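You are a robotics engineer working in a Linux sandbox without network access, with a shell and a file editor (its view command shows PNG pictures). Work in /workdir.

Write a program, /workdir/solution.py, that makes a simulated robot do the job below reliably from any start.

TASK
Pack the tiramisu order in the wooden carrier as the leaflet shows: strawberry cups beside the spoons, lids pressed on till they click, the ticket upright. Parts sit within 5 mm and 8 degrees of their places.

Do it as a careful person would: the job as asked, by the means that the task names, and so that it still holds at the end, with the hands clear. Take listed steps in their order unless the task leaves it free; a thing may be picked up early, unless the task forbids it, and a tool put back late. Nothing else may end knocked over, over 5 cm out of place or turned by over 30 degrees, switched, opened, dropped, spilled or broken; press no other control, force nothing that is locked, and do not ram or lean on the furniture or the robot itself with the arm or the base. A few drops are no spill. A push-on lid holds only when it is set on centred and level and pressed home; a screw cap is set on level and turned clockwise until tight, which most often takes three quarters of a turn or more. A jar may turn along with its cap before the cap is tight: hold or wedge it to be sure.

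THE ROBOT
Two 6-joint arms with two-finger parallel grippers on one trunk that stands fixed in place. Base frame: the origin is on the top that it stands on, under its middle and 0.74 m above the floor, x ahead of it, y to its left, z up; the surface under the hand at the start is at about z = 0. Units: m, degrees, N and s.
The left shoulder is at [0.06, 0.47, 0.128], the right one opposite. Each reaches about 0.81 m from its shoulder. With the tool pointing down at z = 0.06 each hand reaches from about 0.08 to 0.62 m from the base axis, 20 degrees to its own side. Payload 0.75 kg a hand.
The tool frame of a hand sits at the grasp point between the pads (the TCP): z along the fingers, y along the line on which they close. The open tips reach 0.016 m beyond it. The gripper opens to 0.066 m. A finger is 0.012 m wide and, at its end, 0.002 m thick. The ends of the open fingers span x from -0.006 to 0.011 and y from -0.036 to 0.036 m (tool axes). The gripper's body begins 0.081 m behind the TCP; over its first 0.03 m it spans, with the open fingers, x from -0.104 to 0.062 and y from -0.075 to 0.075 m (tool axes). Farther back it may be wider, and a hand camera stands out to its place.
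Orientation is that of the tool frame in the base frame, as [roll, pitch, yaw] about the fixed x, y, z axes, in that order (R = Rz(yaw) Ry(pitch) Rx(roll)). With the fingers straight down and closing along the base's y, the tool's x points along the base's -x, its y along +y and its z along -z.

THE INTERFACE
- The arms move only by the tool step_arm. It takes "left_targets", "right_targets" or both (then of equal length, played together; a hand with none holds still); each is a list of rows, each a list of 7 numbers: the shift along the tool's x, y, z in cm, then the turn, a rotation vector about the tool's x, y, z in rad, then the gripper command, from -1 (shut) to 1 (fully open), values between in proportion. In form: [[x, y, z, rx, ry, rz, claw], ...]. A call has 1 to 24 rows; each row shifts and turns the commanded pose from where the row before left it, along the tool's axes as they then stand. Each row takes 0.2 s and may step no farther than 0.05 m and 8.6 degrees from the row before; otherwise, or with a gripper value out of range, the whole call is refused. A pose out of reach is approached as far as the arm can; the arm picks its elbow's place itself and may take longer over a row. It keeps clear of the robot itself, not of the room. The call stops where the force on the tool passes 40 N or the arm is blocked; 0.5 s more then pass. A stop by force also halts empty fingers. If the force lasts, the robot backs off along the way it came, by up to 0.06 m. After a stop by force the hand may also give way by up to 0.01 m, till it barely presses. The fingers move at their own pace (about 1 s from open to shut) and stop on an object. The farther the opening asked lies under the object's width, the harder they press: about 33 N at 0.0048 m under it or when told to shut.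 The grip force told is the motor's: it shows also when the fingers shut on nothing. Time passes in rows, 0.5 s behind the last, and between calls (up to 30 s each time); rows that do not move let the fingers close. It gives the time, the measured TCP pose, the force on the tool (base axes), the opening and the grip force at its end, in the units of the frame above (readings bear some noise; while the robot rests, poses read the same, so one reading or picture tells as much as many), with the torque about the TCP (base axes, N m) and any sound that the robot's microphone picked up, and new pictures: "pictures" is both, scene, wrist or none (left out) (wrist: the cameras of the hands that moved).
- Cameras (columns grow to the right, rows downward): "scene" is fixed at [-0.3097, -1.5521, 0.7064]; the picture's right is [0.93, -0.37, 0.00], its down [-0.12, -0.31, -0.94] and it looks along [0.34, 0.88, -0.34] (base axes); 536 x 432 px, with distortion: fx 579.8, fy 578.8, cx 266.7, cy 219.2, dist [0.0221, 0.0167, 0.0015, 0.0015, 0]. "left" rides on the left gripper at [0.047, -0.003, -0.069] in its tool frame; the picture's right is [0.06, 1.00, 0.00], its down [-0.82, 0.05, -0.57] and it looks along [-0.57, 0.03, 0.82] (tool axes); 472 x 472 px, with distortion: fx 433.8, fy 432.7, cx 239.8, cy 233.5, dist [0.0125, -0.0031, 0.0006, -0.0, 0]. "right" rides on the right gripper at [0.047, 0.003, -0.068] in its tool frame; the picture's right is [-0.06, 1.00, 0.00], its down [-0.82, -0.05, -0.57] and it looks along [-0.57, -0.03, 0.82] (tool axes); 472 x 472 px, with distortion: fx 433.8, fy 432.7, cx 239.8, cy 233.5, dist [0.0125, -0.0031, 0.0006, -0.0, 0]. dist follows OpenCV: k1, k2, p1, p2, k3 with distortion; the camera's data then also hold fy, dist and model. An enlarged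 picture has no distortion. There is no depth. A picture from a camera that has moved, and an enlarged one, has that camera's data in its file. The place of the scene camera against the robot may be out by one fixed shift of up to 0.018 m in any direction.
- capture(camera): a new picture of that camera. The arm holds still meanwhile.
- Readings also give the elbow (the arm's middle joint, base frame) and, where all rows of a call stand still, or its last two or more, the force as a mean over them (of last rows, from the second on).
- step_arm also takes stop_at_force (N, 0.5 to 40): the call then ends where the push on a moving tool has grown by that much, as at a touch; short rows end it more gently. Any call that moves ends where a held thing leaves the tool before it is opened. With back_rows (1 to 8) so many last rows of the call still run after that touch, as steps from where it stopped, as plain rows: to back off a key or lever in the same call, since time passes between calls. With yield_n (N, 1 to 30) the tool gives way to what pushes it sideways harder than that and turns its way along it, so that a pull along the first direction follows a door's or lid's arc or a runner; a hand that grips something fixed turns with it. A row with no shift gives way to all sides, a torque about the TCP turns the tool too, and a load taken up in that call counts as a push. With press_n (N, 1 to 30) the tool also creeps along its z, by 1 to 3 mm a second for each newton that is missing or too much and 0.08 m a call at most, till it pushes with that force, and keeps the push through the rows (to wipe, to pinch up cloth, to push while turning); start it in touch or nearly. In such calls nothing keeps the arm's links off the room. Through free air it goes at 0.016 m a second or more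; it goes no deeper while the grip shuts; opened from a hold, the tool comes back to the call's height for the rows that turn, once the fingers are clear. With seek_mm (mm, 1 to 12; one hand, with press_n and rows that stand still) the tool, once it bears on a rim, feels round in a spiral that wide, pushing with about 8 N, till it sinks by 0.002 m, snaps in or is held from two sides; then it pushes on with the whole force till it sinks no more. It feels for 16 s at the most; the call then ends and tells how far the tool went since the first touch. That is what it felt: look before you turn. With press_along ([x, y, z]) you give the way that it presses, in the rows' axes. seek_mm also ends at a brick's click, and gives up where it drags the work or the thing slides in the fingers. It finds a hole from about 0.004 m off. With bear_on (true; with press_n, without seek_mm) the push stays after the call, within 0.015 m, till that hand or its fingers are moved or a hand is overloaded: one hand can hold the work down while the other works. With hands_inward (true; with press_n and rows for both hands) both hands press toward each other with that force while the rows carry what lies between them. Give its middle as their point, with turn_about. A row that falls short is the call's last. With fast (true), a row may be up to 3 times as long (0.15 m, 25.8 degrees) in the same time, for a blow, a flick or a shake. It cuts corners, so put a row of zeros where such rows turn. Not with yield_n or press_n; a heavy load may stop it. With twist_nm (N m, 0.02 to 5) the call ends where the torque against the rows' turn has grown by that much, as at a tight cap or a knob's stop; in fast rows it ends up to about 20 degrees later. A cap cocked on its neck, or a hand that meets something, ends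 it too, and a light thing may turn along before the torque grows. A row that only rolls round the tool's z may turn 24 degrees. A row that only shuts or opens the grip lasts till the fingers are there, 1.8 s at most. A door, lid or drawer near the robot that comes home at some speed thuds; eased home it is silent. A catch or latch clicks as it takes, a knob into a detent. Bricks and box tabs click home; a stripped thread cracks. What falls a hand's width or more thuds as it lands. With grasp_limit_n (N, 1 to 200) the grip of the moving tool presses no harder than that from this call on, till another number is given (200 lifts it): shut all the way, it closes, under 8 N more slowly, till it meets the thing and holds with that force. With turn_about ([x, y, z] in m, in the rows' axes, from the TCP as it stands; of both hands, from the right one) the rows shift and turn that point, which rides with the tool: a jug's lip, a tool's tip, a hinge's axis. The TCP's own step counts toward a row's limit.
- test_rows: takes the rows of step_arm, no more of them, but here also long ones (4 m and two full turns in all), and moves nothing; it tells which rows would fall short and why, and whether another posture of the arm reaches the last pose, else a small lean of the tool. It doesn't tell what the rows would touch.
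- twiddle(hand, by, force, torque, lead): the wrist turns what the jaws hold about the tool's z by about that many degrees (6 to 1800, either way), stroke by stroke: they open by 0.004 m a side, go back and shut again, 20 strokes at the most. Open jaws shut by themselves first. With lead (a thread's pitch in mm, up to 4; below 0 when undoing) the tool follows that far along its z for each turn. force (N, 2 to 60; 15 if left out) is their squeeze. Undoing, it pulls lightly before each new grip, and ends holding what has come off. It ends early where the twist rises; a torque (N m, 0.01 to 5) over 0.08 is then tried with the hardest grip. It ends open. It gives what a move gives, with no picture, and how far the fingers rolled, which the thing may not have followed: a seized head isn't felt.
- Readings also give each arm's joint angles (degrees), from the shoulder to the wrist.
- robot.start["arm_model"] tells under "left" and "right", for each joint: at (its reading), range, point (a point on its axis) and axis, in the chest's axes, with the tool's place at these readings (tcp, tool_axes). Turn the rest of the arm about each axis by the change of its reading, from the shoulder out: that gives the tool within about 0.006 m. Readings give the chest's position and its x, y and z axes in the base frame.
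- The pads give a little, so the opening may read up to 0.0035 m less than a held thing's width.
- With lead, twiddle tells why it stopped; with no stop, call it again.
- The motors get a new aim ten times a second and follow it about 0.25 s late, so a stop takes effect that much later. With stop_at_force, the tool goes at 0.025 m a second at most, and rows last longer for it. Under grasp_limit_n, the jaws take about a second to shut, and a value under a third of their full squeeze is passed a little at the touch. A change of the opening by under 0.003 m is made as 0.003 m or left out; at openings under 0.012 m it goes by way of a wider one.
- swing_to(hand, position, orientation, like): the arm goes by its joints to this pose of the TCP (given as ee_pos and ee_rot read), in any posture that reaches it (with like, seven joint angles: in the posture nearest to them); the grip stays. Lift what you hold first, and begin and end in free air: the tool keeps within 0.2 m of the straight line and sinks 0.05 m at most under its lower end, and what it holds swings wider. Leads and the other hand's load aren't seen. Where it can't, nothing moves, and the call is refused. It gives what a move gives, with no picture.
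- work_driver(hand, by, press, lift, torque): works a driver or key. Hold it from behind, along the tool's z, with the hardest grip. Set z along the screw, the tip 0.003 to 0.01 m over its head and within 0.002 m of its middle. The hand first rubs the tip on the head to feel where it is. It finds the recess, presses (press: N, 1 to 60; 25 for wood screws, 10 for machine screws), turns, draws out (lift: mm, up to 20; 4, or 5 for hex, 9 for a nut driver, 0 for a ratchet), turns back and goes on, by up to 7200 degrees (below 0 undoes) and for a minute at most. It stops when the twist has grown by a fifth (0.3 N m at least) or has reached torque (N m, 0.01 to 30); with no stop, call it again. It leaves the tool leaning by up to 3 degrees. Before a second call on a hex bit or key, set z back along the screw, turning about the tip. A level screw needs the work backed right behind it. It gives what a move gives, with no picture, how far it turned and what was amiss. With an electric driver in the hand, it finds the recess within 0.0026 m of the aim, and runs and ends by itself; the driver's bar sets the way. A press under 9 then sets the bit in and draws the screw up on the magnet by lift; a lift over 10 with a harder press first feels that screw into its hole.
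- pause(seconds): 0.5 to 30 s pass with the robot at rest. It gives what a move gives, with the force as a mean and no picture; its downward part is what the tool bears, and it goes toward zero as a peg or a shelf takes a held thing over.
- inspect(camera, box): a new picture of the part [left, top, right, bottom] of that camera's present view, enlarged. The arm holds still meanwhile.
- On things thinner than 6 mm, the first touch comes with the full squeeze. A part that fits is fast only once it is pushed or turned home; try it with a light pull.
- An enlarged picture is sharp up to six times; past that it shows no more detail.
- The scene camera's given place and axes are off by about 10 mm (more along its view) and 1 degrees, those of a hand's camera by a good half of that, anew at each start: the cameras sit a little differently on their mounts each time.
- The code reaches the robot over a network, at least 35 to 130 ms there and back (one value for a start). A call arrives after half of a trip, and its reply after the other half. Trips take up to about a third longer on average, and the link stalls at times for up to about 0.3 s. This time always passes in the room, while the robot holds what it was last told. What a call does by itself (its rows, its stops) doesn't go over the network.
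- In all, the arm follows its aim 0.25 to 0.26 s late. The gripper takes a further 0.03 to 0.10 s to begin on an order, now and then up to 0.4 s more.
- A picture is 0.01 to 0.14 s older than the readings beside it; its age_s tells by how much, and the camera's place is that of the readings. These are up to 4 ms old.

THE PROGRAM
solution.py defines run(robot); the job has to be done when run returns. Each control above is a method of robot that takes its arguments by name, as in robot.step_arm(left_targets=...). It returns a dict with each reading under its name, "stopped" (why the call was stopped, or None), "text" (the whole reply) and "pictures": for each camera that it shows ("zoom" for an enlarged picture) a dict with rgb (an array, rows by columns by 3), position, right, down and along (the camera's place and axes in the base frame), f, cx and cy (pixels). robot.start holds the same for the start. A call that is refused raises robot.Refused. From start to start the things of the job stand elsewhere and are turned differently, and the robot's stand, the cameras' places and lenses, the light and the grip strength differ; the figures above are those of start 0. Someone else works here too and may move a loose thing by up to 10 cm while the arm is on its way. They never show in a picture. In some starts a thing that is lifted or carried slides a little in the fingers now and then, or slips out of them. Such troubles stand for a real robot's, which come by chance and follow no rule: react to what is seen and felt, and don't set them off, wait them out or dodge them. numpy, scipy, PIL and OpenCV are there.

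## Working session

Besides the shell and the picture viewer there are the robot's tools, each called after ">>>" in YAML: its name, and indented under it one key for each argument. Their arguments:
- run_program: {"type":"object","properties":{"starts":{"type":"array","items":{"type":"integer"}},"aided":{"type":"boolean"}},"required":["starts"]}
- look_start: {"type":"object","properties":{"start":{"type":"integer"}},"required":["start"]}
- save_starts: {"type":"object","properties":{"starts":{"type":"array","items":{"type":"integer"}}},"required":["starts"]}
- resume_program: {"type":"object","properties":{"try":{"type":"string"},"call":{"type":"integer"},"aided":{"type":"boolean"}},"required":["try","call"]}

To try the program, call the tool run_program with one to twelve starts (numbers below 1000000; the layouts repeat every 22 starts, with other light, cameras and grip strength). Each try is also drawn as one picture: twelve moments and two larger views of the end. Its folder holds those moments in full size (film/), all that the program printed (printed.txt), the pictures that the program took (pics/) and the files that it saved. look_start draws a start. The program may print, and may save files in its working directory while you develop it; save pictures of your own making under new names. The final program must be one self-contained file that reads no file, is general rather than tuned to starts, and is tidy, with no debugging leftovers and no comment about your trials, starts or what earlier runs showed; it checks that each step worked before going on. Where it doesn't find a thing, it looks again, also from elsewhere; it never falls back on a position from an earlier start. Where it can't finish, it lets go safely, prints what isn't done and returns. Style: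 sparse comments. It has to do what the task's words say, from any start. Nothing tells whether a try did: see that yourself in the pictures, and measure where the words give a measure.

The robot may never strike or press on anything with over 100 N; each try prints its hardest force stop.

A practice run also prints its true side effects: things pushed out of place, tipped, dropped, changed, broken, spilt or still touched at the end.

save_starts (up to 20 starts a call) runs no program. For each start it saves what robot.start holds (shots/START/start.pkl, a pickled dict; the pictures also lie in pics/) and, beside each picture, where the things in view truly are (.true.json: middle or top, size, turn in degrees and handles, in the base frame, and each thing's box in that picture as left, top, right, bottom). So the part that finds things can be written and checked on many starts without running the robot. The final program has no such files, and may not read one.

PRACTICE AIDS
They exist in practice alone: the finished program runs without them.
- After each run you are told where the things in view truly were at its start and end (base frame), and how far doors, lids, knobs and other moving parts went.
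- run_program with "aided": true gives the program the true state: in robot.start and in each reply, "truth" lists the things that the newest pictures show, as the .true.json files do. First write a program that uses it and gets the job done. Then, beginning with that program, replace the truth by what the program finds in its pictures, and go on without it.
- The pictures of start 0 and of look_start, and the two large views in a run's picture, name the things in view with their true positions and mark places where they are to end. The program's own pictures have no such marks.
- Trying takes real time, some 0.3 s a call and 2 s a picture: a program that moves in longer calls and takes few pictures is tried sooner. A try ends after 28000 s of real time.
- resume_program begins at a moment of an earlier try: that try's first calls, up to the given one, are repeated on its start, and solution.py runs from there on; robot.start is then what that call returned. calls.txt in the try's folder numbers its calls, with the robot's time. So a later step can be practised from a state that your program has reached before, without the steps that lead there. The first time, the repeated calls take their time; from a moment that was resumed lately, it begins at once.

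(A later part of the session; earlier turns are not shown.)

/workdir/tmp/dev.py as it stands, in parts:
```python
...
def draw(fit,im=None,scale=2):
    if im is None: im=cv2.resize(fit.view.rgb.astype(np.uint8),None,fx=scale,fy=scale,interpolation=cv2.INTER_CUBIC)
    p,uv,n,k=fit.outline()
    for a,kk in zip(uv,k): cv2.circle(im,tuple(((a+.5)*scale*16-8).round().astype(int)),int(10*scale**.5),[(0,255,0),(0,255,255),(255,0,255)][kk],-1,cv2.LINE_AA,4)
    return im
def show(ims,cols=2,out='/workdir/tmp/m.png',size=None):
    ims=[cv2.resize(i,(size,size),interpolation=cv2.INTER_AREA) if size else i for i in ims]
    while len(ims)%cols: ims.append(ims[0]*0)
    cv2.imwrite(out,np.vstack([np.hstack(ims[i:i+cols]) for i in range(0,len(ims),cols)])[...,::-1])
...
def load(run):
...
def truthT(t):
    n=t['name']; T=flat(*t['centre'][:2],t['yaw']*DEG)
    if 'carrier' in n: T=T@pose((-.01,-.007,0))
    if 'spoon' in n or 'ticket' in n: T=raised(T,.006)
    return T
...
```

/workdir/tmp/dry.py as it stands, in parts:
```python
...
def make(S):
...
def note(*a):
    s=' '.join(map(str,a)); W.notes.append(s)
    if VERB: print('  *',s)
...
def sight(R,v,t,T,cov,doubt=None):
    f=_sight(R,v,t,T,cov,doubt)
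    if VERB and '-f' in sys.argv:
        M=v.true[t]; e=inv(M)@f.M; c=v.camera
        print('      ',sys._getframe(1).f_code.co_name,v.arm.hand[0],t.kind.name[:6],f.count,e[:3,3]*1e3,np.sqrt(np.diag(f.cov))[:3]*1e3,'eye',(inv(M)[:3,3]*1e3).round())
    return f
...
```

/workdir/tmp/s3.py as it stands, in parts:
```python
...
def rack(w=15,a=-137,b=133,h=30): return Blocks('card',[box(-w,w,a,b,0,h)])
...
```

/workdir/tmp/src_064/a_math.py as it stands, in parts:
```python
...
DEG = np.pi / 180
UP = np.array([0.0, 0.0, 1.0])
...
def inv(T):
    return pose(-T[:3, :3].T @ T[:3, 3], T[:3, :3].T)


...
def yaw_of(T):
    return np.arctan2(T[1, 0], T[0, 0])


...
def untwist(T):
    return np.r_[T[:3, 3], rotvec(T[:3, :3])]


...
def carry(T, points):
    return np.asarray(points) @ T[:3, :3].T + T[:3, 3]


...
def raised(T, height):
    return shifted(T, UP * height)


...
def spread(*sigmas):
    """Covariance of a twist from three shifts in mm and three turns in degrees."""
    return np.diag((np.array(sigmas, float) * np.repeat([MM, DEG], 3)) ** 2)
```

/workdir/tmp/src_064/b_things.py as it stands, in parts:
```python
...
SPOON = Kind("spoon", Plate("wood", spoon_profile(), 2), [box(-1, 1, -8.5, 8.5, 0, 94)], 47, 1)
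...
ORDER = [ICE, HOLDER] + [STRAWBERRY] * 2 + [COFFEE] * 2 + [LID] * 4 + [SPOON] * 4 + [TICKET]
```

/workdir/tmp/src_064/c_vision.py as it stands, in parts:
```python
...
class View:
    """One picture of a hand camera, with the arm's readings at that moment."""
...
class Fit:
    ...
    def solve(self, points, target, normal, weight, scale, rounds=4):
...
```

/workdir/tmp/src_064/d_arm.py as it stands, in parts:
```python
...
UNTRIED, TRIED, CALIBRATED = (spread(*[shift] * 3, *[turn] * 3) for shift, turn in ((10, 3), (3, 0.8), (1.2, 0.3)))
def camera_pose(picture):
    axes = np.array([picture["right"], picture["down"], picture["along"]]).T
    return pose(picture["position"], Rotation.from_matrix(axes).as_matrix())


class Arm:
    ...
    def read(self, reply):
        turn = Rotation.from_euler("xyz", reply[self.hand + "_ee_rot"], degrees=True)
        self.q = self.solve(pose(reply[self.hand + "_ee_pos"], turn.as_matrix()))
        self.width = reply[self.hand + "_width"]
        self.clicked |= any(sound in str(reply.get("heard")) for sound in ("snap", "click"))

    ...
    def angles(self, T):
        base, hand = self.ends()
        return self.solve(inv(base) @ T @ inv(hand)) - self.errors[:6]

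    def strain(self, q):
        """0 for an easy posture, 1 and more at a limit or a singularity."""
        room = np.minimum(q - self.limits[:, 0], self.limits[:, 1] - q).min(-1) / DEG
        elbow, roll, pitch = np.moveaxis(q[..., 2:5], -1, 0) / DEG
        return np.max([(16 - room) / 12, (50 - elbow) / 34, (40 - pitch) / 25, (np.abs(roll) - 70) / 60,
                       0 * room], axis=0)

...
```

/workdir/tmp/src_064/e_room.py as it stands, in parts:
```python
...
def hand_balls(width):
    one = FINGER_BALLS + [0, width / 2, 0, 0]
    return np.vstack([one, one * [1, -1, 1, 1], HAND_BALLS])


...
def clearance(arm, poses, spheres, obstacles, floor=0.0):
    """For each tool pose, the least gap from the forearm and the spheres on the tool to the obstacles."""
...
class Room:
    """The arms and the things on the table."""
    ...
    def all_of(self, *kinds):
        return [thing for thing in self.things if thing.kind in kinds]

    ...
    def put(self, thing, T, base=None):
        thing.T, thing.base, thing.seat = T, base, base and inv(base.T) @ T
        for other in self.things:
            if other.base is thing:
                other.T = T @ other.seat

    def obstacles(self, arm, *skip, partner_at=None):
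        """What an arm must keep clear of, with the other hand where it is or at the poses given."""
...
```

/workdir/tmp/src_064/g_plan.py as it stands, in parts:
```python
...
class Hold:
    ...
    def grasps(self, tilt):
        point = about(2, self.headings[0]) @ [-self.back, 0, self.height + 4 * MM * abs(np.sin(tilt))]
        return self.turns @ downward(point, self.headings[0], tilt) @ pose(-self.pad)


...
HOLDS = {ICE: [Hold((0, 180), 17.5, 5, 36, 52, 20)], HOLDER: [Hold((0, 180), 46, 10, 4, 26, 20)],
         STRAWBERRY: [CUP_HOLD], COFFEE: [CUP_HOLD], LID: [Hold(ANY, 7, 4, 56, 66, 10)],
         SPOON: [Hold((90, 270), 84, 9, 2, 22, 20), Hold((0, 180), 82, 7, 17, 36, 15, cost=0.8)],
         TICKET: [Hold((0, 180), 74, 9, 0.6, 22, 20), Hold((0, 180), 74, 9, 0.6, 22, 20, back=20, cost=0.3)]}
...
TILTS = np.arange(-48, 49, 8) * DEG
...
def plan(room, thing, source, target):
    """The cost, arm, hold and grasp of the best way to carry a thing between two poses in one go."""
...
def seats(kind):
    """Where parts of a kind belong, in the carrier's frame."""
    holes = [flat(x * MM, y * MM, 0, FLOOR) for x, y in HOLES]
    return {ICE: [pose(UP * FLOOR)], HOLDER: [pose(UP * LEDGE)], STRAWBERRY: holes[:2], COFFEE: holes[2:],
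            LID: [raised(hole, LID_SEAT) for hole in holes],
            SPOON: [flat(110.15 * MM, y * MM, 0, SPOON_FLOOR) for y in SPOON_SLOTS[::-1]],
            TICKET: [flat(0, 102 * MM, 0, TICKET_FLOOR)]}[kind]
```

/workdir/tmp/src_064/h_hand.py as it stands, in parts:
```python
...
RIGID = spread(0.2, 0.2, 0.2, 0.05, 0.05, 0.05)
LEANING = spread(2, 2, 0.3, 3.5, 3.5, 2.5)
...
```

```bash
cd /workdir; grep -n "^class Arm" solution.py; sed -n '/^class Arm/,/def follow/p' solution.py; sed -n '/^def clearance/,/^def /p' solution.py; cat tmp/pl.py | head -50; grep -n "SPOON_SLOTS\b" solution.py | head -3
```

```text
633:class Arm:
class Arm:
    """Kinematics, calibration and motion of one arm. Angles q are those that the motors read."""

    def __init__(self, robot, hand):
        self.robot, self.hand, start = robot, hand, robot.start
        model = start["arm_model"][hand]
        chest = np.array([0, 0, start["chest position"][2]]).round(3)
        points, axes = (np.array(model[key])[JOINTS] for key in ("point", "axis"))
        self.shoulder = points[1] + chest
        self.upper, self.fore, self.palm = np.linalg.norm(
            [points[2] - points[1], points[4] - points[2], model["tcp"] - points[4]], axis=1)
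        at = self.solve(pose(model["tcp"] + chest, np.array(model["tool_axes"]).T))
        signs = np.sign((axes * self.frames(at)[1]).sum(1))
        room = (np.array(model["range"]) - np.array(model["at"])[:, None])[JOINTS] * DEG
        self.limits = np.sort(at[:, None] + signs[:, None] * room)
        self.errors = np.zeros(len(ERROR_SIZES))
        self.doubt = UNTRIED
        self.droop = np.zeros(6)
        self.opening, self.partner, self.clicked = OPEN, None, False
        self.load, self.hold, self.pickup, self.grip, self.loose = None, None, None, None, None
        self.grey, self.table = None, np.inf
        self.failures = []
        self.read(start)
        self.command = self.q + self.lags(self.q)[0]
        self.mount = inv(self.chain(self.q)) @ camera_pose(start["pictures"][hand])

    def read(self, reply):
        turn = Rotation.from_euler("xyz", reply[self.hand + "_ee_rot"], degrees=True)
        self.q = self.solve(pose(reply[self.hand + "_ee_pos"], turn.as_matrix()))
        self.width = reply[self.hand + "_width"]
        self.clicked |= any(sound in str(reply.get("heard")) for sound in ("snap", "click"))

    def frames(self, q):
        """Tool pose, joint axes, elbow and wrist."""
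        waist = about(2, q[..., 0])
        fore = waist @ about(1, q[..., 1] + q[..., 2])
        rolled = fore @ about(0, q[..., 3])
        hand = rolled @ about(1, q[..., 4]) @ about(0, q[..., 5])
        elbow = self.shoulder + self.upper * (waist @ about(1, q[..., 1]))[..., 0]
        wrist = elbow + self.fore * fore[..., 0]
        axes = [waist[..., 2], waist[..., 1], waist[..., 1], fore[..., 0], rolled[..., 1], hand[..., 0]]
        tool = pose(wrist + self.palm * hand[..., 0], hand @ about(1, np.pi / 2))
        return tool, np.stack(axes, -2), elbow, wrist

    def chain(self, q):
        return self.frames(q)[0]

    def solve(self, T):
        """Joint angles for a pose; the elbow is straight where it is out of reach."""
        x, y, z = np.moveaxis(T[..., :3, 3] - self.palm * T[..., :3, 2] - self.shoulder, -1, 0)
        cosine = (x * x + y * y + z * z - self.upper ** 2 - self.fore ** 2) / (2 * self.upper * self.fore)
        waist, elbow = np.arctan2(y, x), np.arccos(np.clip(cosine, -1, 1))
        shoulder = -np.arctan2(z, np.hypot(x, y)) - np.arctan2(
            self.fore * np.sin(elbow), self.upper + self.fore * np.cos(elbow))
        N = about(1, -shoulder - elbow) @ about(2, -waist) @ T[..., :3, :3] @ about(1, -np.pi / 2)
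        return np.stack([waist, shoulder, elbow, np.arctan2(N[..., 1, 0], -N[..., 2, 0]),
                         np.arccos(np.clip(N[..., 0, 0], -1, 1)), np.arctan2(N[..., 0, 1], N[..., 0, 2])], -1)

    def ends(self):
        return pose(self.errors[6:9]), twist(np.r_[0, 0, self.errors[9:]])

    def tool(self, q=None):
        """Where the tool truly is."""
        base, hand = self.ends()
        return base @ self.chain((self.q if q is None else q) + self.errors[:6]) @ hand

    def angles(self, T):
        base, hand = self.ends()
        return self.solve(inv(base) @ T @ inv(hand)) - self.errors[:6]

    def strain(self, q):
        """0 for an easy posture, 1 and more at a limit or a singularity."""
        room = np.minimum(q - self.limits[:, 0], self.limits[:, 1] - q).min(-1) / DEG
        elbow, roll, pitch = np.moveaxis(q[..., 2:5], -1, 0) / DEG
        return np.max([(16 - room) / 12, (50 - elbow) / 34, (40 - pitch) / 25, (np.abs(roll) - 70) / 60,
                       0 * room], axis=0)

    def shyness(self, q):
        """A cost for postures like those in which the present step has failed."""
        return sum(np.exp(-((q - failure) ** 2).sum(-1) / (25 * DEG) ** 2) for failure in self.failures)

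    def send(self, commands, **options):
        """Plays joint commands as rows. Returns the last reply and whether all rows ran."""
        rows, previous = [], self.command
        for command in commands:
            step = untwist(inv(self.chain(previous)) @ self.chain(command))
            parts = int(max(np.linalg.norm(step[:3]) / 0.046, np.linalg.norm(step[3:]) / (8 * DEG))) + 1
            for q in np.linspace(previous, command, parts + 1)[1:]:
                step = untwist(inv(self.chain(previous)) @ self.chain(q))
                rows.append([*map(float, step[:3] * 100), *map(float, step[3:]), 2 * self.opening / OPEN - 1])
                previous = q
        for first in range(0, len(rows), 24):
            try:
                reply = self.robot.step_arm(**{self.hand + "_targets": rows[first:first + 24]}, **options)
            except self.robot.Refused as refusal:
                raise Trouble(f"a move of the {self.hand} arm was refused") from refusal
            self.read(reply)
            self.partner.read(reply)
            whole = not reply["stopped"] and not any("out of reach" in key for key in reply)
            if not whole:
                previous, self.droop = self.q, np.zeros(6)
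                break
        self.command = previous
        if self.load and (self.width < self.hold.width / 4 or "left the tool" in str(reply["stopped"])):
            raise Slipped(f"the {self.load.kind.name} slipped out of the fingers")
        return reply, whole

    def paced(self, path, pace):
        """Rows' worth of a joint path, eased at both ends."""
        poses = self.chain(path)
        shift = np.linalg.norm(np.diff(poses[:, :3, 3], axis=0), axis=1)
        turn = Rotation.from_matrix(poses[:-1, :3, :3].transpose(0, 2, 1) @ poses[1:, :3, :3]).magnitude()
        done = np.r_[0, np.cumsum(np.maximum(shift / pace, turn / min(7 * DEG, 4 * pace)) + 1e-9)]
        for count in itertools.count(1):
            steps = np.minimum(np.minimum(np.arange(count) + 1, count - np.arange(count)) * 0.3, 1)
            if steps.sum() >= done[-1]:
                marks = np.cumsum(steps) / steps.sum() * done[-1]
                return np.array([np.interp(marks, done, joint) for joint in path.T]).T

    def lags(self, q):
        """How far the commands must lead the joints, against gravity and against friction."""
        inner, outer = (np.hypot(*(p - self.shoulder)[:2]) for p in self.frames(q)[2:])
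        sag = np.array([0, -2.7 * outer, -1.1 * (outer - inner), 0, 0, 0])
        return sag * DEG, np.array([0.13, 2 * outer, 0.1 + 0.7 * abs(outer - inner), 0.07, 0.14, 0.11]) * DEG

    def follow(self, path, pace=0.04, **options):
def clearance(arm, poses, spheres, obstacles, floor=0.0):
    """For each tool pose, the least gap from the forearm and the spheres on the tool to the obstacles."""
    points = spheres[:, :3] @ poses[:, :3, :3].transpose(0, 2, 1) + poses[:, None, :3, 3]
    _, _, elbow, wrist = arm.frames(arm.angles(poses))
    points = np.hstack([points, np.linspace(elbow, wrist, 9, axis=1)])
    radii = np.r_[spheres[:, 3], [LINK] * 9]
    gap = points[..., 2] - floor
    for solids, round_, T in obstacles:
        local = carry(inv(T), points)
        near = distance(np.array([np.min(solids, (0, 1)), np.max(solids, (0, 1))]), local) - radii < 0.04
        for solid in solids if near.any() else ():
            gap[near] = np.minimum(gap[near], distance(solid, local[near], round_))
    return np.minimum((gap - radii).min(1), 0.04)


def sweep(A, B, axis, long_way):
# planning only, over jittered layouts, with one thing shifted by up to 10 cm
exec(open('/workdir/tmp/dry.py').read().split("def note(")[0])
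def one(S):
    R=make(S); rng=W.rng; out=[]
    if '-m' in sys.argv:
      for t in [R.things[i] for i in rng.choice(range(3,13),3,replace=False)]:
        T0=t.T
        for i in range(200):
            a=rng.uniform(0,6.28); t.T=shifted(T0,np.r_[np.cos(a),np.sin(a),0]*rng.uniform(.04,.1))
            if all(min(gap2(t,o),gap2(o,t))>.012 for o in R.things[:13] if o is not t) and all(np.linalg.norm(t.T[:2,3]-a.shoulder[:2])>(.142 if t.kind.round else .17) for a in R.arms) and np.hypot(*t.T[:2,3])>.11: break
        else: t.T=T0
    for kind in dict.fromkeys(ORDER):
        for i,seat in enumerate(seats(kind)):
            things=[t for t in R.all_of(kind) if t.base is not R.carrier]
            ps=[plan(R,t,t.T,R.carrier.T@seat) for t in things]; k=int(np.argmin([p[0] for p in ps])); t=things[k]
            if not ps[k][1]:
                st=stops(R,t,seat); out.append('%s%d:%s(%.0f,%.0f)'%(kind.name[:3],i,'via' if len(st)>1 else 'NONE',*t.T[:2,3]*1e3))
            elif ps[k][0]>2.2: out.append('%s%d:%.1f'%(kind.name[:3],i,ps[k][0]))
            R.put(t,R.carrier.T@seat,R.carrier)
    return '%d C %.0f,%.0f,%.0f %s'%(S,*R.carrier.T[:2,3]*1e3,yaw_of(R.carrier.T)/DEG,' '.join(out)) if out else None
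import multiprocessing as mp
a,b=map(int,sys.argv[1].split('-'))
with mp.Pool(2) as p:
    for r in p.imap(one,range(a,b)):
        if r: print(r,flush=True)
351:    slots = [box(108, 112.3, y - 9.8, y + 9.8, 0, 40) for y in SPOON_SLOTS]
366:SPOON_SLOTS = (-60, -20, 20, 60)
1514:            SPOON: [flat(110.15 * MM, y * MM, 0, SPOON_FLOOR) for y in SPOON_SLOTS[::-1]],
```

```bash
cd /workdir && cat tmp/logger.py | head -70; cat tmp/rep.sh; cat tmp/costs.py | head -40; sed -n '/^def locate(/,/^def locate_toppled/p' solution.py; sed -n '/^def understand/,/^def /p' solution.py
```

```text
import pickle as _pk, sys as _sys, traceback as _tb, time as _time
def wrap(a): return (a+np.pi)%(2*np.pi)-np.pi
_U=np.repeat([1000,1/DEG],3)
class _S: states={}; log=[]; fits=[]; t=0; truth={}; n=0
class _Log:
    def __init__(s, robot):
        s._r=robot; s.start=robot.start; s.Refused=robot.Refused; _S.log=[('start',{},s._slim(robot.start))]
    def _slim(s,r):
        r=dict(r); r['pictures']={k:{**p,'rgb':cv2.imencode('.png',np.ascontiguousarray(p['rgb']))[1]} for k,p in r.get('pictures',{}).items()}; return r
    def __getattr__(s,name):
        def call(**k):
            r=getattr(s._r,name)(**k); _S.log.append((name,k,s._slim(r))); _S.t=r.get('t',_S.t)
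            odd={a:b for a,b in r.items() if b is not None and not isinstance(b,np.ndarray) and a not in ('t','text','pictures','truth','stopped','stops so far') and not a.startswith('stopped') and not a.startswith(('left_','right_','chest','left joints','right joints'))}
            if r.get('stopped') or (odd and name!='capture'): _p('!!',name,r.get('stopped'),odd)
            return r
        return call
def _p(*a): print('%4d %5.0f'%(len(_S.log)-1,_S.t),*a)
_vi=View.__init__
def _view(s,picture,arm): s.i=len(_S.log)-1; _vi(s,picture,arm)
View.__init__=_view
_set=Fit.settle
def _se(s,reach): s.reach=reach; return _set(s,reach)
Fit.settle=_se
_sight=sight
def sight(room,view,thing,T,cov,doubt=None):
    f=_sight(room,view,thing,T,cov,doubt); a=view.arm
    _S.fits.append(dict(i=view.i,hand=a.hand,q=view.q,width=view.width,mount=a.mount,errors=a.errors,grey=a.grey,table=a.table,kind=thing.kind.name,guess=f.guess,prior=f.prior,reach=f.reach,behind=f.behind,M=f.M,support=f.support,count=f.count,good=f.good))
    if _S.n:
        tr=_S.log[view.i][2].get('truth'); e=''
        if tr:
            tr=tr['things'] if isinstance(tr,dict) else tr; c=carry(f.T,np.mean([np.min(thing.kind.solids,(0,1)),np.max(thing.kind.solids,(0,1))],0)*([0,0,1] if thing.kind is not CARRIER else 1))
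            t=min([t for t in tr if thing.kind.name.split()[-1 if thing.kind.name[0]=='p' else 0] in t['name']],key=lambda t:np.linalg.norm(t['centre']-c),default=None)
            if t: e='tru %s y%.0f t%s'%((c-t['centre'])*1e3,wrap(yaw_of(f.T)-t['yaw']*DEG)/DEG,t['tilt'])
        _p('   fit#%d'%(len(_S.fits)-1),a.hand[0],thing.kind.name[:6],'OK' if f.good else 'BAD','%.2f/%.2f'%(f.support,f.edged),f.count,untwist(inv(T)@f.T)*_U,e)
    return f
_desc=Arm.descend; _corr=Arm.correct
def _de(s,goal,point,gate,within):
    tr=[]; ps=[s.push(point)]
    def co(s,e,p): r=_corr(s,e,p); tr.append(s.error(goal,point)*_U); ps.append(s.push(point)); return r
    Arm.correct=co; tr.append(s.error(goal,point)*_U)
    try: r=_desc(s,goal,point,gate,within)
    finally: Arm.correct=_corr
    _p('   descend gate %.0f:'%(gate*1e3),' '.join('%.1f/%.1f'%(-e[2],np.hypot(*e[:2]))+('!%.0f'%(p-np.median(ps)) if abs(p-np.median(ps))>2.5 else '') for e,p in zip(tr,ps)),tr[-1][3:]); return r
Arm.descend=_de
_fing=Arm.fingers
def _fi(s,w,**k):
    r=_fing(s,w,**k)
    if w==0: _p('   shut %.1f F %s'%(s.width*1e3,r[s.hand+'_finger_force']))
    return r
Arm.fingers=_fi
_prs=Arm.press
def _pr(s,point):
    n=len(_S.log); T=s.tool(); _prs(s,point); _p('   press',*[np.array(r[2][s.hand+'_wrist_force']).round().astype(int) for r in _S.log[n:]],s.error(T,point)*_U)
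Arm.press=_pr
def _wrap(name):
    f=globals()[name]
    def g(*a,**k):
        if name not in ('track','lower','place'): _p(name,*[x.hand if isinstance(x,Arm) else x.kind.name if isinstance(x,Thing) else x.name if isinstance(x,Kind) else '' for x in a],*(['tilt %.0f w%.0f'%(-np.arcsin(a[4][2,0])/DEG,a[3].width*1e3)] if name=='pick' else []))
        if name=='pack': _S.states[len(_S.log)-1]=_state(a[0])
        try: r=f(*a,**k)
        except Trouble as e: _p(name,'TROUBLE',e); raise
        if name=='survey': _S.n=1; _S.room=a[0]; _p('carrier',a[0].carrier.T[:2,3],yaw_of(a[0].carrier.T)/DEG,[t.kind.name for t in a[0].things if t.T is None])
        if name=='check' and not a[1].seen_home: _p('UNSEEN')
        if isinstance(r,(bool,np.bool_)): _p(' ',name,'->',r)
        return r
    globals()[name]=g
for _n in ('survey','pack','pick','place','lower','check','search','put_back','recover','press_on','track','hand_over','relay','stand_up','locate_toppled'):
    if _n in globals(): _wrap(_n)
def _state(R):
#!/bin/bash
for d in /workdir/runs/$1; do echo "== $(basename $d): $(tail -1 $d/out.txt)"; grep "TROUBLE\|!!\|UNSEEN\|False\|Error\|Stopped\|Not conf\|^The " $d/out.txt | grep -v "'heard': 'snap'}$" | sed 's/  */ /g' | cut -c1-${W:-170}; done
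src=open('/workdir/tmp/dry.py').read().split("if __name__")[0]; exec(src)
for S in range(22):
    R=make(S); out=[]
    for kind in dict.fromkeys(ORDER):
        for seat in seats(kind):
            th=[t for t in R.all_of(kind) if t.base is not R.carrier]; c,t=min(((plan(R,t,t.T,R.carrier.T@seat)[0],t) for t in th),key=lambda x:x[0])
            if c>1.6: out.append('%s%.1f'%(kind.name[:3],c))
            R.put(t,R.carrier.T@seat,R.carrier)
    print(S,*out,end=' | ',flush=True)
def locate(room, thing, views, anywhere=False):
    """Finds a thing that stands on the table: where it was, or near there, or anywhere."""
    kind, before = thing.kind, thing.T
    if before is not None and not thing.toppled and confirm(room, thing, views, [before], STILL):
        return True
    area = TABLE if anywhere or before is None else before[:2, 3:] + [-0.13, 0.13]
    for T in candidates(views, kind, area, 10 if kind.round else 4):
        if confirm(room, thing, views, [T @ flat(0, 0, k * np.pi / 2) for k in range(kind.turns)], ROUGH):
            if kind is RACK:
                orient_rack(room, views, before)
            return True
    return False


def locate_toppled(room, cup, views, area=TABLE):
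def understand(room, views, doubt):
    """Finds all that the views show, given how far the arms' reckoning may be off."""
    for arm in room.arms:
        arm.doubt = doubt
    for T in candidates(views, LEAFLET, TABLE, 1):
        room.leaflet.T = T @ pose((-5 * MM, 0, 0), about(1, 27 * DEG))  # it leans back
    for thing in room.all_of(RACK, ICE, HOLDER, STRAWBERRY, COFFEE, LID):
        locate(room, thing, views)
    return room.leaflet.T is not None and room.rack.T is not None


def circle_carrier(room, arm, views):
```

```bash
cd /workdir && sed -n '1,/^def note/p' tmp/dry.py | cut -c1-220; cat runs/065_start7014/pics/741_left.json | head -c 900; ls runs/065_start7014
```

```text
# dry.py [-v] layouts... : kinematic dry run; layouts >= 22 are jittered copies
exec(open('/workdir/tmp/dev.py').read())
import traceback
VERB='-v' in sys.argv
class W: pass
def gap2(a,b):
    pts=np.vstack([np.linspace(p,q,12) for s in a.kind.solids for p,q in itertools.combinations([np.r_[c,0.002] for c in itertools.product(*s.T[:2])],2)]) if not a.kind.round else circle(.028,.002,16)[0]
    return min(distance(s*[1,1,0]+[[0,0,-1],[0,0,1]],carry(inv(flat(*b.T[:2,3],yaw_of(b.T)))@a.T,pts),b.kind.round).min() for s in b.kind.solids)
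def make(S):
    R=layout(S%22); rng=W.rng=np.random.default_rng(S); base=layout(1); off=R.rack.T[:3,3]-base.rack.T[:3,3]
    loose=[R.carrier]+R.things[3:13]; done=[R.rack,R.leaflet]+[t for t in loose if t.T is not None and S<22]
    for t,b in zip(loose,[base.carrier]+base.things[3:13]):
        if t in done: continue
        T0=t.T if t.T is not None else shifted(b.T,off)
        for i in range(2000):
            yaw=yaw_of(T0)+rng.normal()*8*DEG if t is R.carrier and rng.random()<.6 else rng.uniform(-np.pi,np.pi)
            t.T=flat(*(T0[:2,3]+rng.uniform(-1,1,2)*(.02 if t is R.carrier else .035)*(1+i/30)),yaw)
            if all(min(gap2(t,o),gap2(o,t))>.012 for o in done) and all(np.linalg.norm(t.T[:2,3]-a.shoulder[:2])>(.142 if t.kind.round else .17) for a in R.arms) and np.hypot(*t.T[:2,3])>.11: break
        done.append(t)
    for thing,y in zip(R.all_of(TICKET)+R.all_of(SPOON),(RACK_TICKET,)+RACK_SLOTS): R.put(thing,R.rack.T@flat(0,y*MM,-np.pi/2,RACK_FLOOR),R.rack)
    W.T={t:t.T@(twist(np.r_[0,0,0,rng.choice([-1,1],2)*2*DEG*[1,t.kind is SPOON][::-1][0],0]) if t.kind in FLAT else np.eye(4)) for t in R.things}
    for t in R.things[2:]+[R.carrier]:
        if not t.base: R.put(t,t.T@flat(*rng.normal(size=2)*.7*MM,0.003*rng.normal()))
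    for a in R.arms: a.true=rng.normal(size=6)*.045*DEG; a.doubt=spread(1.2,1.2,1.2,.3,.3,.3); a.held=None; a.grey=np.zeros(2)
    W.R=R; W.notes=[]; W.errs=[]; W.picks=[]; W.rows=0; W.gap=1
    return R
def note(*a):
{"position": [0.3411, 0.382, 0.2388], "right": [0.607, 0.792, -0.065], "down": [0.56, -0.3682, 0.7422], "along": [0.5639, -0.4869, -0.6671], "f": 433.8, "cx": 239.8, "cy": 233.5, "fy": 432.7, "dist": [0.0125, -0.0031, 0.0006, -0.0, 0], "model": "radial", "age_s": 0.027}calls.txt
film
film.png
pics
printed.txt
solution.py
```

```bash
cd /workdir && cat > tmp/z1.py <<'E'
exec(open('/workdir/tmp/dry.py').read().split("def note(")[0])
R=make(18); print(R.carrier.T[:2,3],yaw_of(R.carrier.T)/DEG, R.rack.T[:2,3], R.leaflet.T[:2,3])
for kind in list(dict.fromkeys(ORDER))[:-2]:
    for t,seat in zip(R.all_of(kind),seats(kind)): R.put(t,R.carrier.T@seat,R.carrier)
sp=sorted(R.all_of(SPOON),key=lambda t:t.T[1,3]); print([t.T[:2,3].round(3) for t in sp]); S=seats(SPOON); print([(R.carrier.T@s)[:2,3].round(3) for s in S])
last=sp[1]
for t,s in zip([sp[0],sp[2],sp[3]],S): R.put(t,R.carrier.T@s,R.carrier)
tg=R.carrier.T@S[3]; a=R.left
for hi,hold in enumerate(HOLDS[SPOON]):
  for tilt in TILTS:
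    g=hold.grasps(tilt); row=[]
    for T in (last.T,tg):
        P=T@g; st=np.maximum(a.strain(a.angles(P)),a.strain(a.angles(raised(P,.045)))); gap=clearance(a,P,hand_balls(hold.opening),R.obstacles(a,last,partner_at=[]),-1)
        row.append(' '.join('%.2f/%5.1f'%(s,x*1e3) for s,x in zip(st,gap)))
    print(hi,'%4.0f'%(tilt/DEG),' | '.join(row))
print(plan(R,last,last.T,tg)[:2])
E
python3 tmp/z1.py
```

```text
[ 0.3  -0.02] -88.00075308122572 [0.5  0.25] [ 0.53 -0.1 ]
[array([0.5 , 0.24]), array([0.5 , 0.28]), array([0.5 , 0.33]), array([0.5 , 0.36])]
[array([ 0.37, -0.13]), array([ 0.33, -0.13]), array([ 0.29, -0.13]), array([ 0.25, -0.13])]
0  -48 3.13/ 40.0 0.58/ 40.0 | 1.47/ -5.8 1.47/-15.3
0  -40 2.71/ 40.0 0.46/ 40.0 | 1.47/  2.1 1.47/  0.1
0  -32 2.27/ 40.0 0.18/ 40.0 | 1.47/ 13.1 1.47/ 17.2
0  -24 0.78/ 40.0 0.00/ 40.0 | 1.47/ 15.0 1.47/ 24.2
0  -16 0.32/ 40.0 0.00/ 40.0 | 1.47/ 17.3 1.47/ 25.0
0   -8 0.00/ 40.0 0.00/ 40.0 | 1.47/ 19.6 1.47/ 26.0
0    0 0.00/ 40.0 0.00/ 40.0 | 1.47/ 21.4 1.47/ 25.2
0    8 0.00/ 40.0 0.00/ 40.0 | 1.47/ 23.6 1.47/ 23.4
0   16 0.00/ 40.0 0.28/ 40.0 | 1.47/ 25.0 1.47/ 21.6
0   24 0.00/ 40.0 0.71/ 40.0 | 1.47/ 24.9 1.47/ 19.5
0   32 0.16/ 40.0 2.29/ 40.0 | 1.47/ 19.6 1.47/ 17.1
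0   40 0.45/ 40.0 2.73/ 40.0 | 1.47/  2.4 1.47/  9.1
0   48 0.58/ 40.0 3.16/ 40.0 | 1.47/-13.3 1.47/ -2.7
1  -48 0.42/ -6.7 0.00/ 40.0 | 3.08/  4.2 0.61/  4.2
1  -40 0.30/  7.9 0.00/ 40.0 | 2.59/  3.7 0.18/  3.7
1  -32 0.19/ 25.7 0.00/ 40.0 | 2.09/  3.4 0.07/  3.4
1  -24 0.06/ 40.0 0.00/ 40.0 | 1.57/  3.3 0.51/  3.3
1  -16 0.00/ 40.0 0.00/ 40.0 | 1.47/  3.3 1.47/  3.3
1   -8 0.00/ 40.0 0.00/ 40.0 | 1.47/  3.1 1.47/  3.1
1    0 0.00/ 40.0 0.00/ 40.0 | 1.47/  2.4 1.47/  2.4
1    8 0.00/ 40.0 0.00/ 40.0 | 1.47/  2.8 1.47/  2.8
1   16 0.00/ 40.0 0.00/ 40.0 | 1.47/  3.2 1.47/  3.2
1   24 0.00/ 40.0 0.05/ 40.0 | 0.59/  3.4 1.58/  3.4
1   32 0.00/ 40.0 0.17/ 29.7 | 0.12/  3.8 2.10/  3.8
1   40 0.00/ 40.0 0.29/ 17.6 | 0.16/  4.2 2.61/  4.2
1   48 0.00/ 40.0 0.40/  5.3 | 0.59/  4.4 3.10/  4.4
(np.float64(1.7583587167785666), <__main__.Arm object at 0x7fe3ad92c6e0>)
```

```bash
cd /workdir && sed -n '/^class View/,/def project/p' solution.py; sed -n '/^def track/,/^def /p' solution.py; sed -n '/^def withdraw/,/^def /p' solution.py; sed -n '/^def pick/,/arm.load, arm.hold/p' solution.py; cat tmp/dev.py | head -40; grep -n "HOLDS\[" solution.py
```

```text
class View:
    """One picture of a hand camera, with the arm's readings at that moment."""

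    def __init__(self, picture, arm):
        self.picture, self.arm, self.q, self.width = picture, arm, arm.q.copy(), arm.width
        self.rgb = cv2.GaussianBlur(picture["rgb"].astype(np.float32), (0, 0), 0.7)
        self.size = np.array(self.rgb.shape[1::-1])
        self.f = np.array([picture["f"], picture.get("fy", picture["f"])])
        self.c = np.array([picture["cx"], picture["cy"]])
        self.dist = np.array(picture.get("dist", np.zeros(5)), float)
        self.develop()

    def develop(self):
        self.tint, self.likeness = None, None
        self.cover(self.arm.mount)
        logs = np.log(cv2.GaussianBlur(self.rgb, (0, 0), 0.8) + 3)
        chroma = logs[..., :2] - logs[..., 1:]
        self.level = logs.mean(2)
        self.grey = self.arm.grey
        if self.grey is None:
            self.grey = np.zeros(2)
            for radius in (0.25, 0.12, 0.06):
                dull = self.free & (np.abs(chroma - self.grey).max(2) < radius) & (self.level > 3.6)
                if dull.mean() > 0.05:
                    self.grey = np.median(chroma[dull], axis=0)
        self.chroma = np.moveaxis(chroma - self.grey, 2, 0).astype(np.float16, order="C")
        self.table = min(np.percentile(self.level[self.free], 35), self.arm.table + 0.15)

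    @property
    def camera(self):
        return self.arm.tool(self.q) @ self.arm.mount

    def moved(self, q):
        """The same field of view, from another posture."""
        view = copy.copy(self)
        view.q = q
        return view

    def cover(self, mount):
        """Marks the pixels that no finger hides."""
        hidden = np.zeros(self.rgb.shape[:2], np.uint8)
        for side in (-1, 1):
            corners = self.project(carry(inv(mount), finger(self.width, side)), lens=False)
            for part in np.split(corners.round().astype(np.int32), [7]):
                cv2.fillConvexPoly(hidden, cv2.convexHull(part), 1)
        self.free = cv2.dilate(hidden, np.ones((9, 9), np.uint8)) == 0
        self.free[:2] = self.free[-2:] = self.free[:, :3] = self.free[:, -2:] = False

    def project(self, points, lens=True):
def track(room, view):
    """Fits the carrier in a picture and follows it where it has been shifted."""
    carrier = room.carrier
    fit = sight(room, view, carrier, carrier.T, RIGID)
    for cov, doubt in (spread(4, 4, 0.1, 0.1, 0.1, 2), None), (ROUGH, None), (RIGID, UNTRIED):
        if fit.support < 0.85:
            wider = sight(room, view, carrier, carrier.T, cov, doubt)
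            if wider.support > fit.support + 0.08 and wider.count > fit.count:
                fit = wider
    if fit.good and fit.count > 60:
        T = upright(fit, CARRIER)
        shift = np.linalg.norm(untwist(inv(carrier.T) @ T) * [1, 1, 1, 0, 0, 0.1])
        room.put(carrier, blend(carrier.T, T, [np.clip(shift / (4 * MM), 0.4, 1)])[0])
    elif fit.support < 0.5 and len(fit.outline()[0]) > 120:
        raise Moved("the carrier isn't where it was")
    return fit


def squared(grip, hold):
def withdraw(arm, hold):
    arm.load = None
    arm.relax()
    arm.fingers(hold.opening)
    arm.glide(raised(arm.tool(), 0.04), 0.012)


def approach(room, arm, down, rise):
def pick(room, arm, thing, hold, grasp):
    gate = np.max(thing.kind.solids, (0, 1))[2] - hold.height + TIP - hold.pad[2] + 2 * MM
    above = raised(thing.T @ grasp, gate + 0.016)
    if not (thing.kind in FLAT and peer(room, arm, thing, arm.angles(above))):
        room.travel(arm, above)
    cov = STILL if not thing.base else COCKED if thing.kind.round else LEANING
    fit = sight(room, room.look(arm), thing, thing.T, cov)
    if not fit.good or apart(fit.T, thing.T) > 0.02:
        raise Trouble(f"the {thing.kind.name} isn't where it was")
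    room.put(thing, footing(fit.T, thing.T[2, 3]), thing.base)
    if thing.kind in FLAT:
        room.travel(arm, raised(fit.T @ grasp, gate + 0.016))
    if hold.opening < OPEN:
        arm.fingers(hold.opening)
    arm.glide(raised(fit.T @ grasp, gate + 0.012))
    if arm.descend(fit.T @ grasp, hold.pad, gate, ROUGHLY) < 3 * MM:
        arm.fingers(0, grasp_limit_n=hold.squeeze)
    if not max(hold.width / 4, hold.width - 6 * MM) < arm.width < hold.width + 2.5 * MM:
        withdraw(arm, hold)
        raise Trouble(f"the fingers missed the {thing.kind.name}")
    arm.load, arm.hold, arm.pickup = thing, hold, arm.tool()
import sys,pickle,glob,json,os,time
G=globals()
for f in sorted(glob.glob('/workdir/src/*.py')): exec(compile(open(f).read(),f,'exec'),G)
np.set_printoptions(suppress=True,precision=2,linewidth=200)
def wrap(a): return (a+np.pi)%(2*np.pi)-np.pi
U=np.repeat([1000,1/DEG],3)
def draw(fit,im=None,scale=2):
    if im is None: im=cv2.resize(fit.view.rgb.astype(np.uint8),None,fx=scale,fy=scale,interpolation=cv2.INTER_CUBIC)
    p,uv,n,k=fit.outline()
    for a,kk in zip(uv,k): cv2.circle(im,tuple(((a+.5)*scale*16-8).round().astype(int)),int(10*scale**.5),[(0,255,0),(0,255,255),(255,0,255)][kk],-1,cv2.LINE_AA,4)
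    return im
def show(ims,cols=2,out='/workdir/tmp/m.png',size=None):
    ims=[cv2.resize(i,(size,size),interpolation=cv2.INTER_AREA) if size else i for i in ims]
    while len(ims)%cols: ims.append(ims[0]*0)
    cv2.imwrite(out,np.vstack([np.hstack(ims[i:i+cols]) for i in range(0,len(ims),cols)])[...,::-1])
def fat(r):
    r=dict(r); r['pictures']={k:{**p,'rgb':cv2.imdecode(p['rgb'],1)} for k,p in r.get('pictures',{}).items()}; return r
def load(run):
    d=glob.glob(f'/workdir/runs/{run}')[0]; L=pickle.load(open(d+'/log.pkl','rb'))
    class Rb: start=fat(L[0][2])
    R=Room(Rb); V=[]
    for i,(n,k,r) in enumerate(L):
        for a in R.arms:
            if a.hand+'_ee_pos' in r: a.read(r)
            if i and a.hand in r['pictures']: v=View(fat(r)['pictures'][a.hand],a); v.i=i; V.append(v)
    for a in R.arms: find_mount(a,[v for v in V if v.arm is a][:6])
    for v in V: v.develop()
    R.truth=json.load(open(d+'/truth.json')) if os.path.exists(d+'/truth.json') else None
    return R,V,L
def truthT(t):
    n=t['name']; T=flat(*t['centre'][:2],t['yaw']*DEG)
    if 'carrier' in n: T=T@pose((-.01,-.007,0))
    if 'spoon' in n or 'ticket' in n: T=raised(T,.006)
    return T
NAMES={'carrier':'carrier','ice pack':'ice','pot holder':'holder','strawberry cup':'straw','coffee cup':'coffee','lid':'lid','spoon':'spoon','ticket':'ticket'}
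def layout(S):
    class Rb: start=pickle.load(open(f'/workdir/shots/{S}/start.pkl','rb'))
    R=Room(Rb); tr={}
    for f in sorted(glob.glob(f'/workdir/shots/{S}/pics/*.true.json')):
        for t in json.load(open(f))['things']: tr[(t['name'],tuple(t['centre']))]=t
1448:    for arm, hold, tilt in itertools.product(room.arms, HOLDS[thing.kind], TILTS):
1654:    hold = HOLDS[TICKET][1]
```

```bash
cd /workdir && cat > tmp/z2.py <<'E'
exec(open('/workdir/tmp/dry.py').read().split("def note(")[0])
from PIL import Image
R=make(18)
class Rb: start=pickle.load(open('/workdir/shots/7014/start.pkl','rb'))
R2=Room(Rb)
R.put(R.carrier,truthT(dict(name='carrier',centre=[.313,-.027,.02],yaw=-88)))
for kind in list(dict.fromkeys(ORDER))[:-2]:
    for t,seat in zip(R.all_of(kind),seats(kind)): R.put(t,R.carrier.T@seat,R.carrier)
sp=sorted(R.all_of(SPOON),key=lambda t:t.T[1,3]); S=seats(SPOON); last=sp[1]; a=R.right; a.grey=None; a.mount=R2.right.mount; ims=[]
for n in (714,719,725,731,738):
    for t,s in zip([sp[0],sp[2],sp[3]],S): R.put(t,R.carrier.T@s,R.carrier)
    p=json.load(open(f'runs/065_start7014/pics/{n}_right.json')); p['rgb']=np.array(Image.open(f'runs/065_start7014/pics/{n}_right.png').convert('RGB'))
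    a.q=a.solve(camera_pose(p)@inv(a.mount)); v=View(p,a)
    base=sight(R,v,R.carrier,R.carrier.T,RIGID,UNTRIED); base=sight(R,v,R.carrier,base.T,RIGID,spread(3,3,3,1,1,1))
    f=sight(R,v,sp[3],base.T@S[2],LEANING,RIGID); rel=inv(base.T@S[2])@f.T
    R.put(sp[3],R.carrier.T@S[2]@rel,R.carrier); tg=R.carrier.T@S[3]; hold=HOLDS[SPOON][1]
    gaps=[clearance(R.left,tg@hold.grasps(t*DEG),hand_balls(hold.opening),R.obstacles(R.left,last,partner_at=[]),-1).max()*1e3 for t in (-40,-32,32,40)]
    print(n,'carrier %.2f spoon %s %.2f'%(base.support,f.good,f.support),'top off mm',(carry(rel,UP*.09)-UP*.09)*1e3,untwist(rel)[3:]/DEG,'gaps',np.array(gaps),'plan',plan(R,last,last.T,tg)[0])
    ims.append(draw(f,draw(base)))
show(ims[:4],2,size=700)
E
python3 tmp/z2.py
```

```text
714 carrier 0.85 spoon True 0.71 top off mm [-1.09 -5.59 -0.2 ] [ 3.6  -0.9   0.79] gaps [-0.14 -1.07  0.04 -0.05] plan inf
719 carrier 0.96 spoon False 0.13 top off mm [ 2.93 -0.05 -0.02] [-0.09  1.36  0.21] gaps [4.86 4.08 3.98 4.56] plan 1.7405486438950903
725 carrier 0.77 spoon False 0.39 top off mm [-1.11 -4.75 -0.11] [ 2.88  0.07 -0.23] gaps [ 0.31 -0.56  0.36  0.81] plan 2.51043375756889
731 carrier 0.81 spoon False 0.37 top off mm [-1.08 -3.73 -0.05] [2.22 0.03 0.52] gaps [0.89 0.16 0.95 1.34] plan 2.287828129335812
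738 carrier 0.78 spoon False 0.19 top off mm [-1.16 -1.62 -0.01] [ 0.84 -0.3  -0.15] gaps [2.64 2.05 2.56 2.87] plan 2.0078696202521247
```

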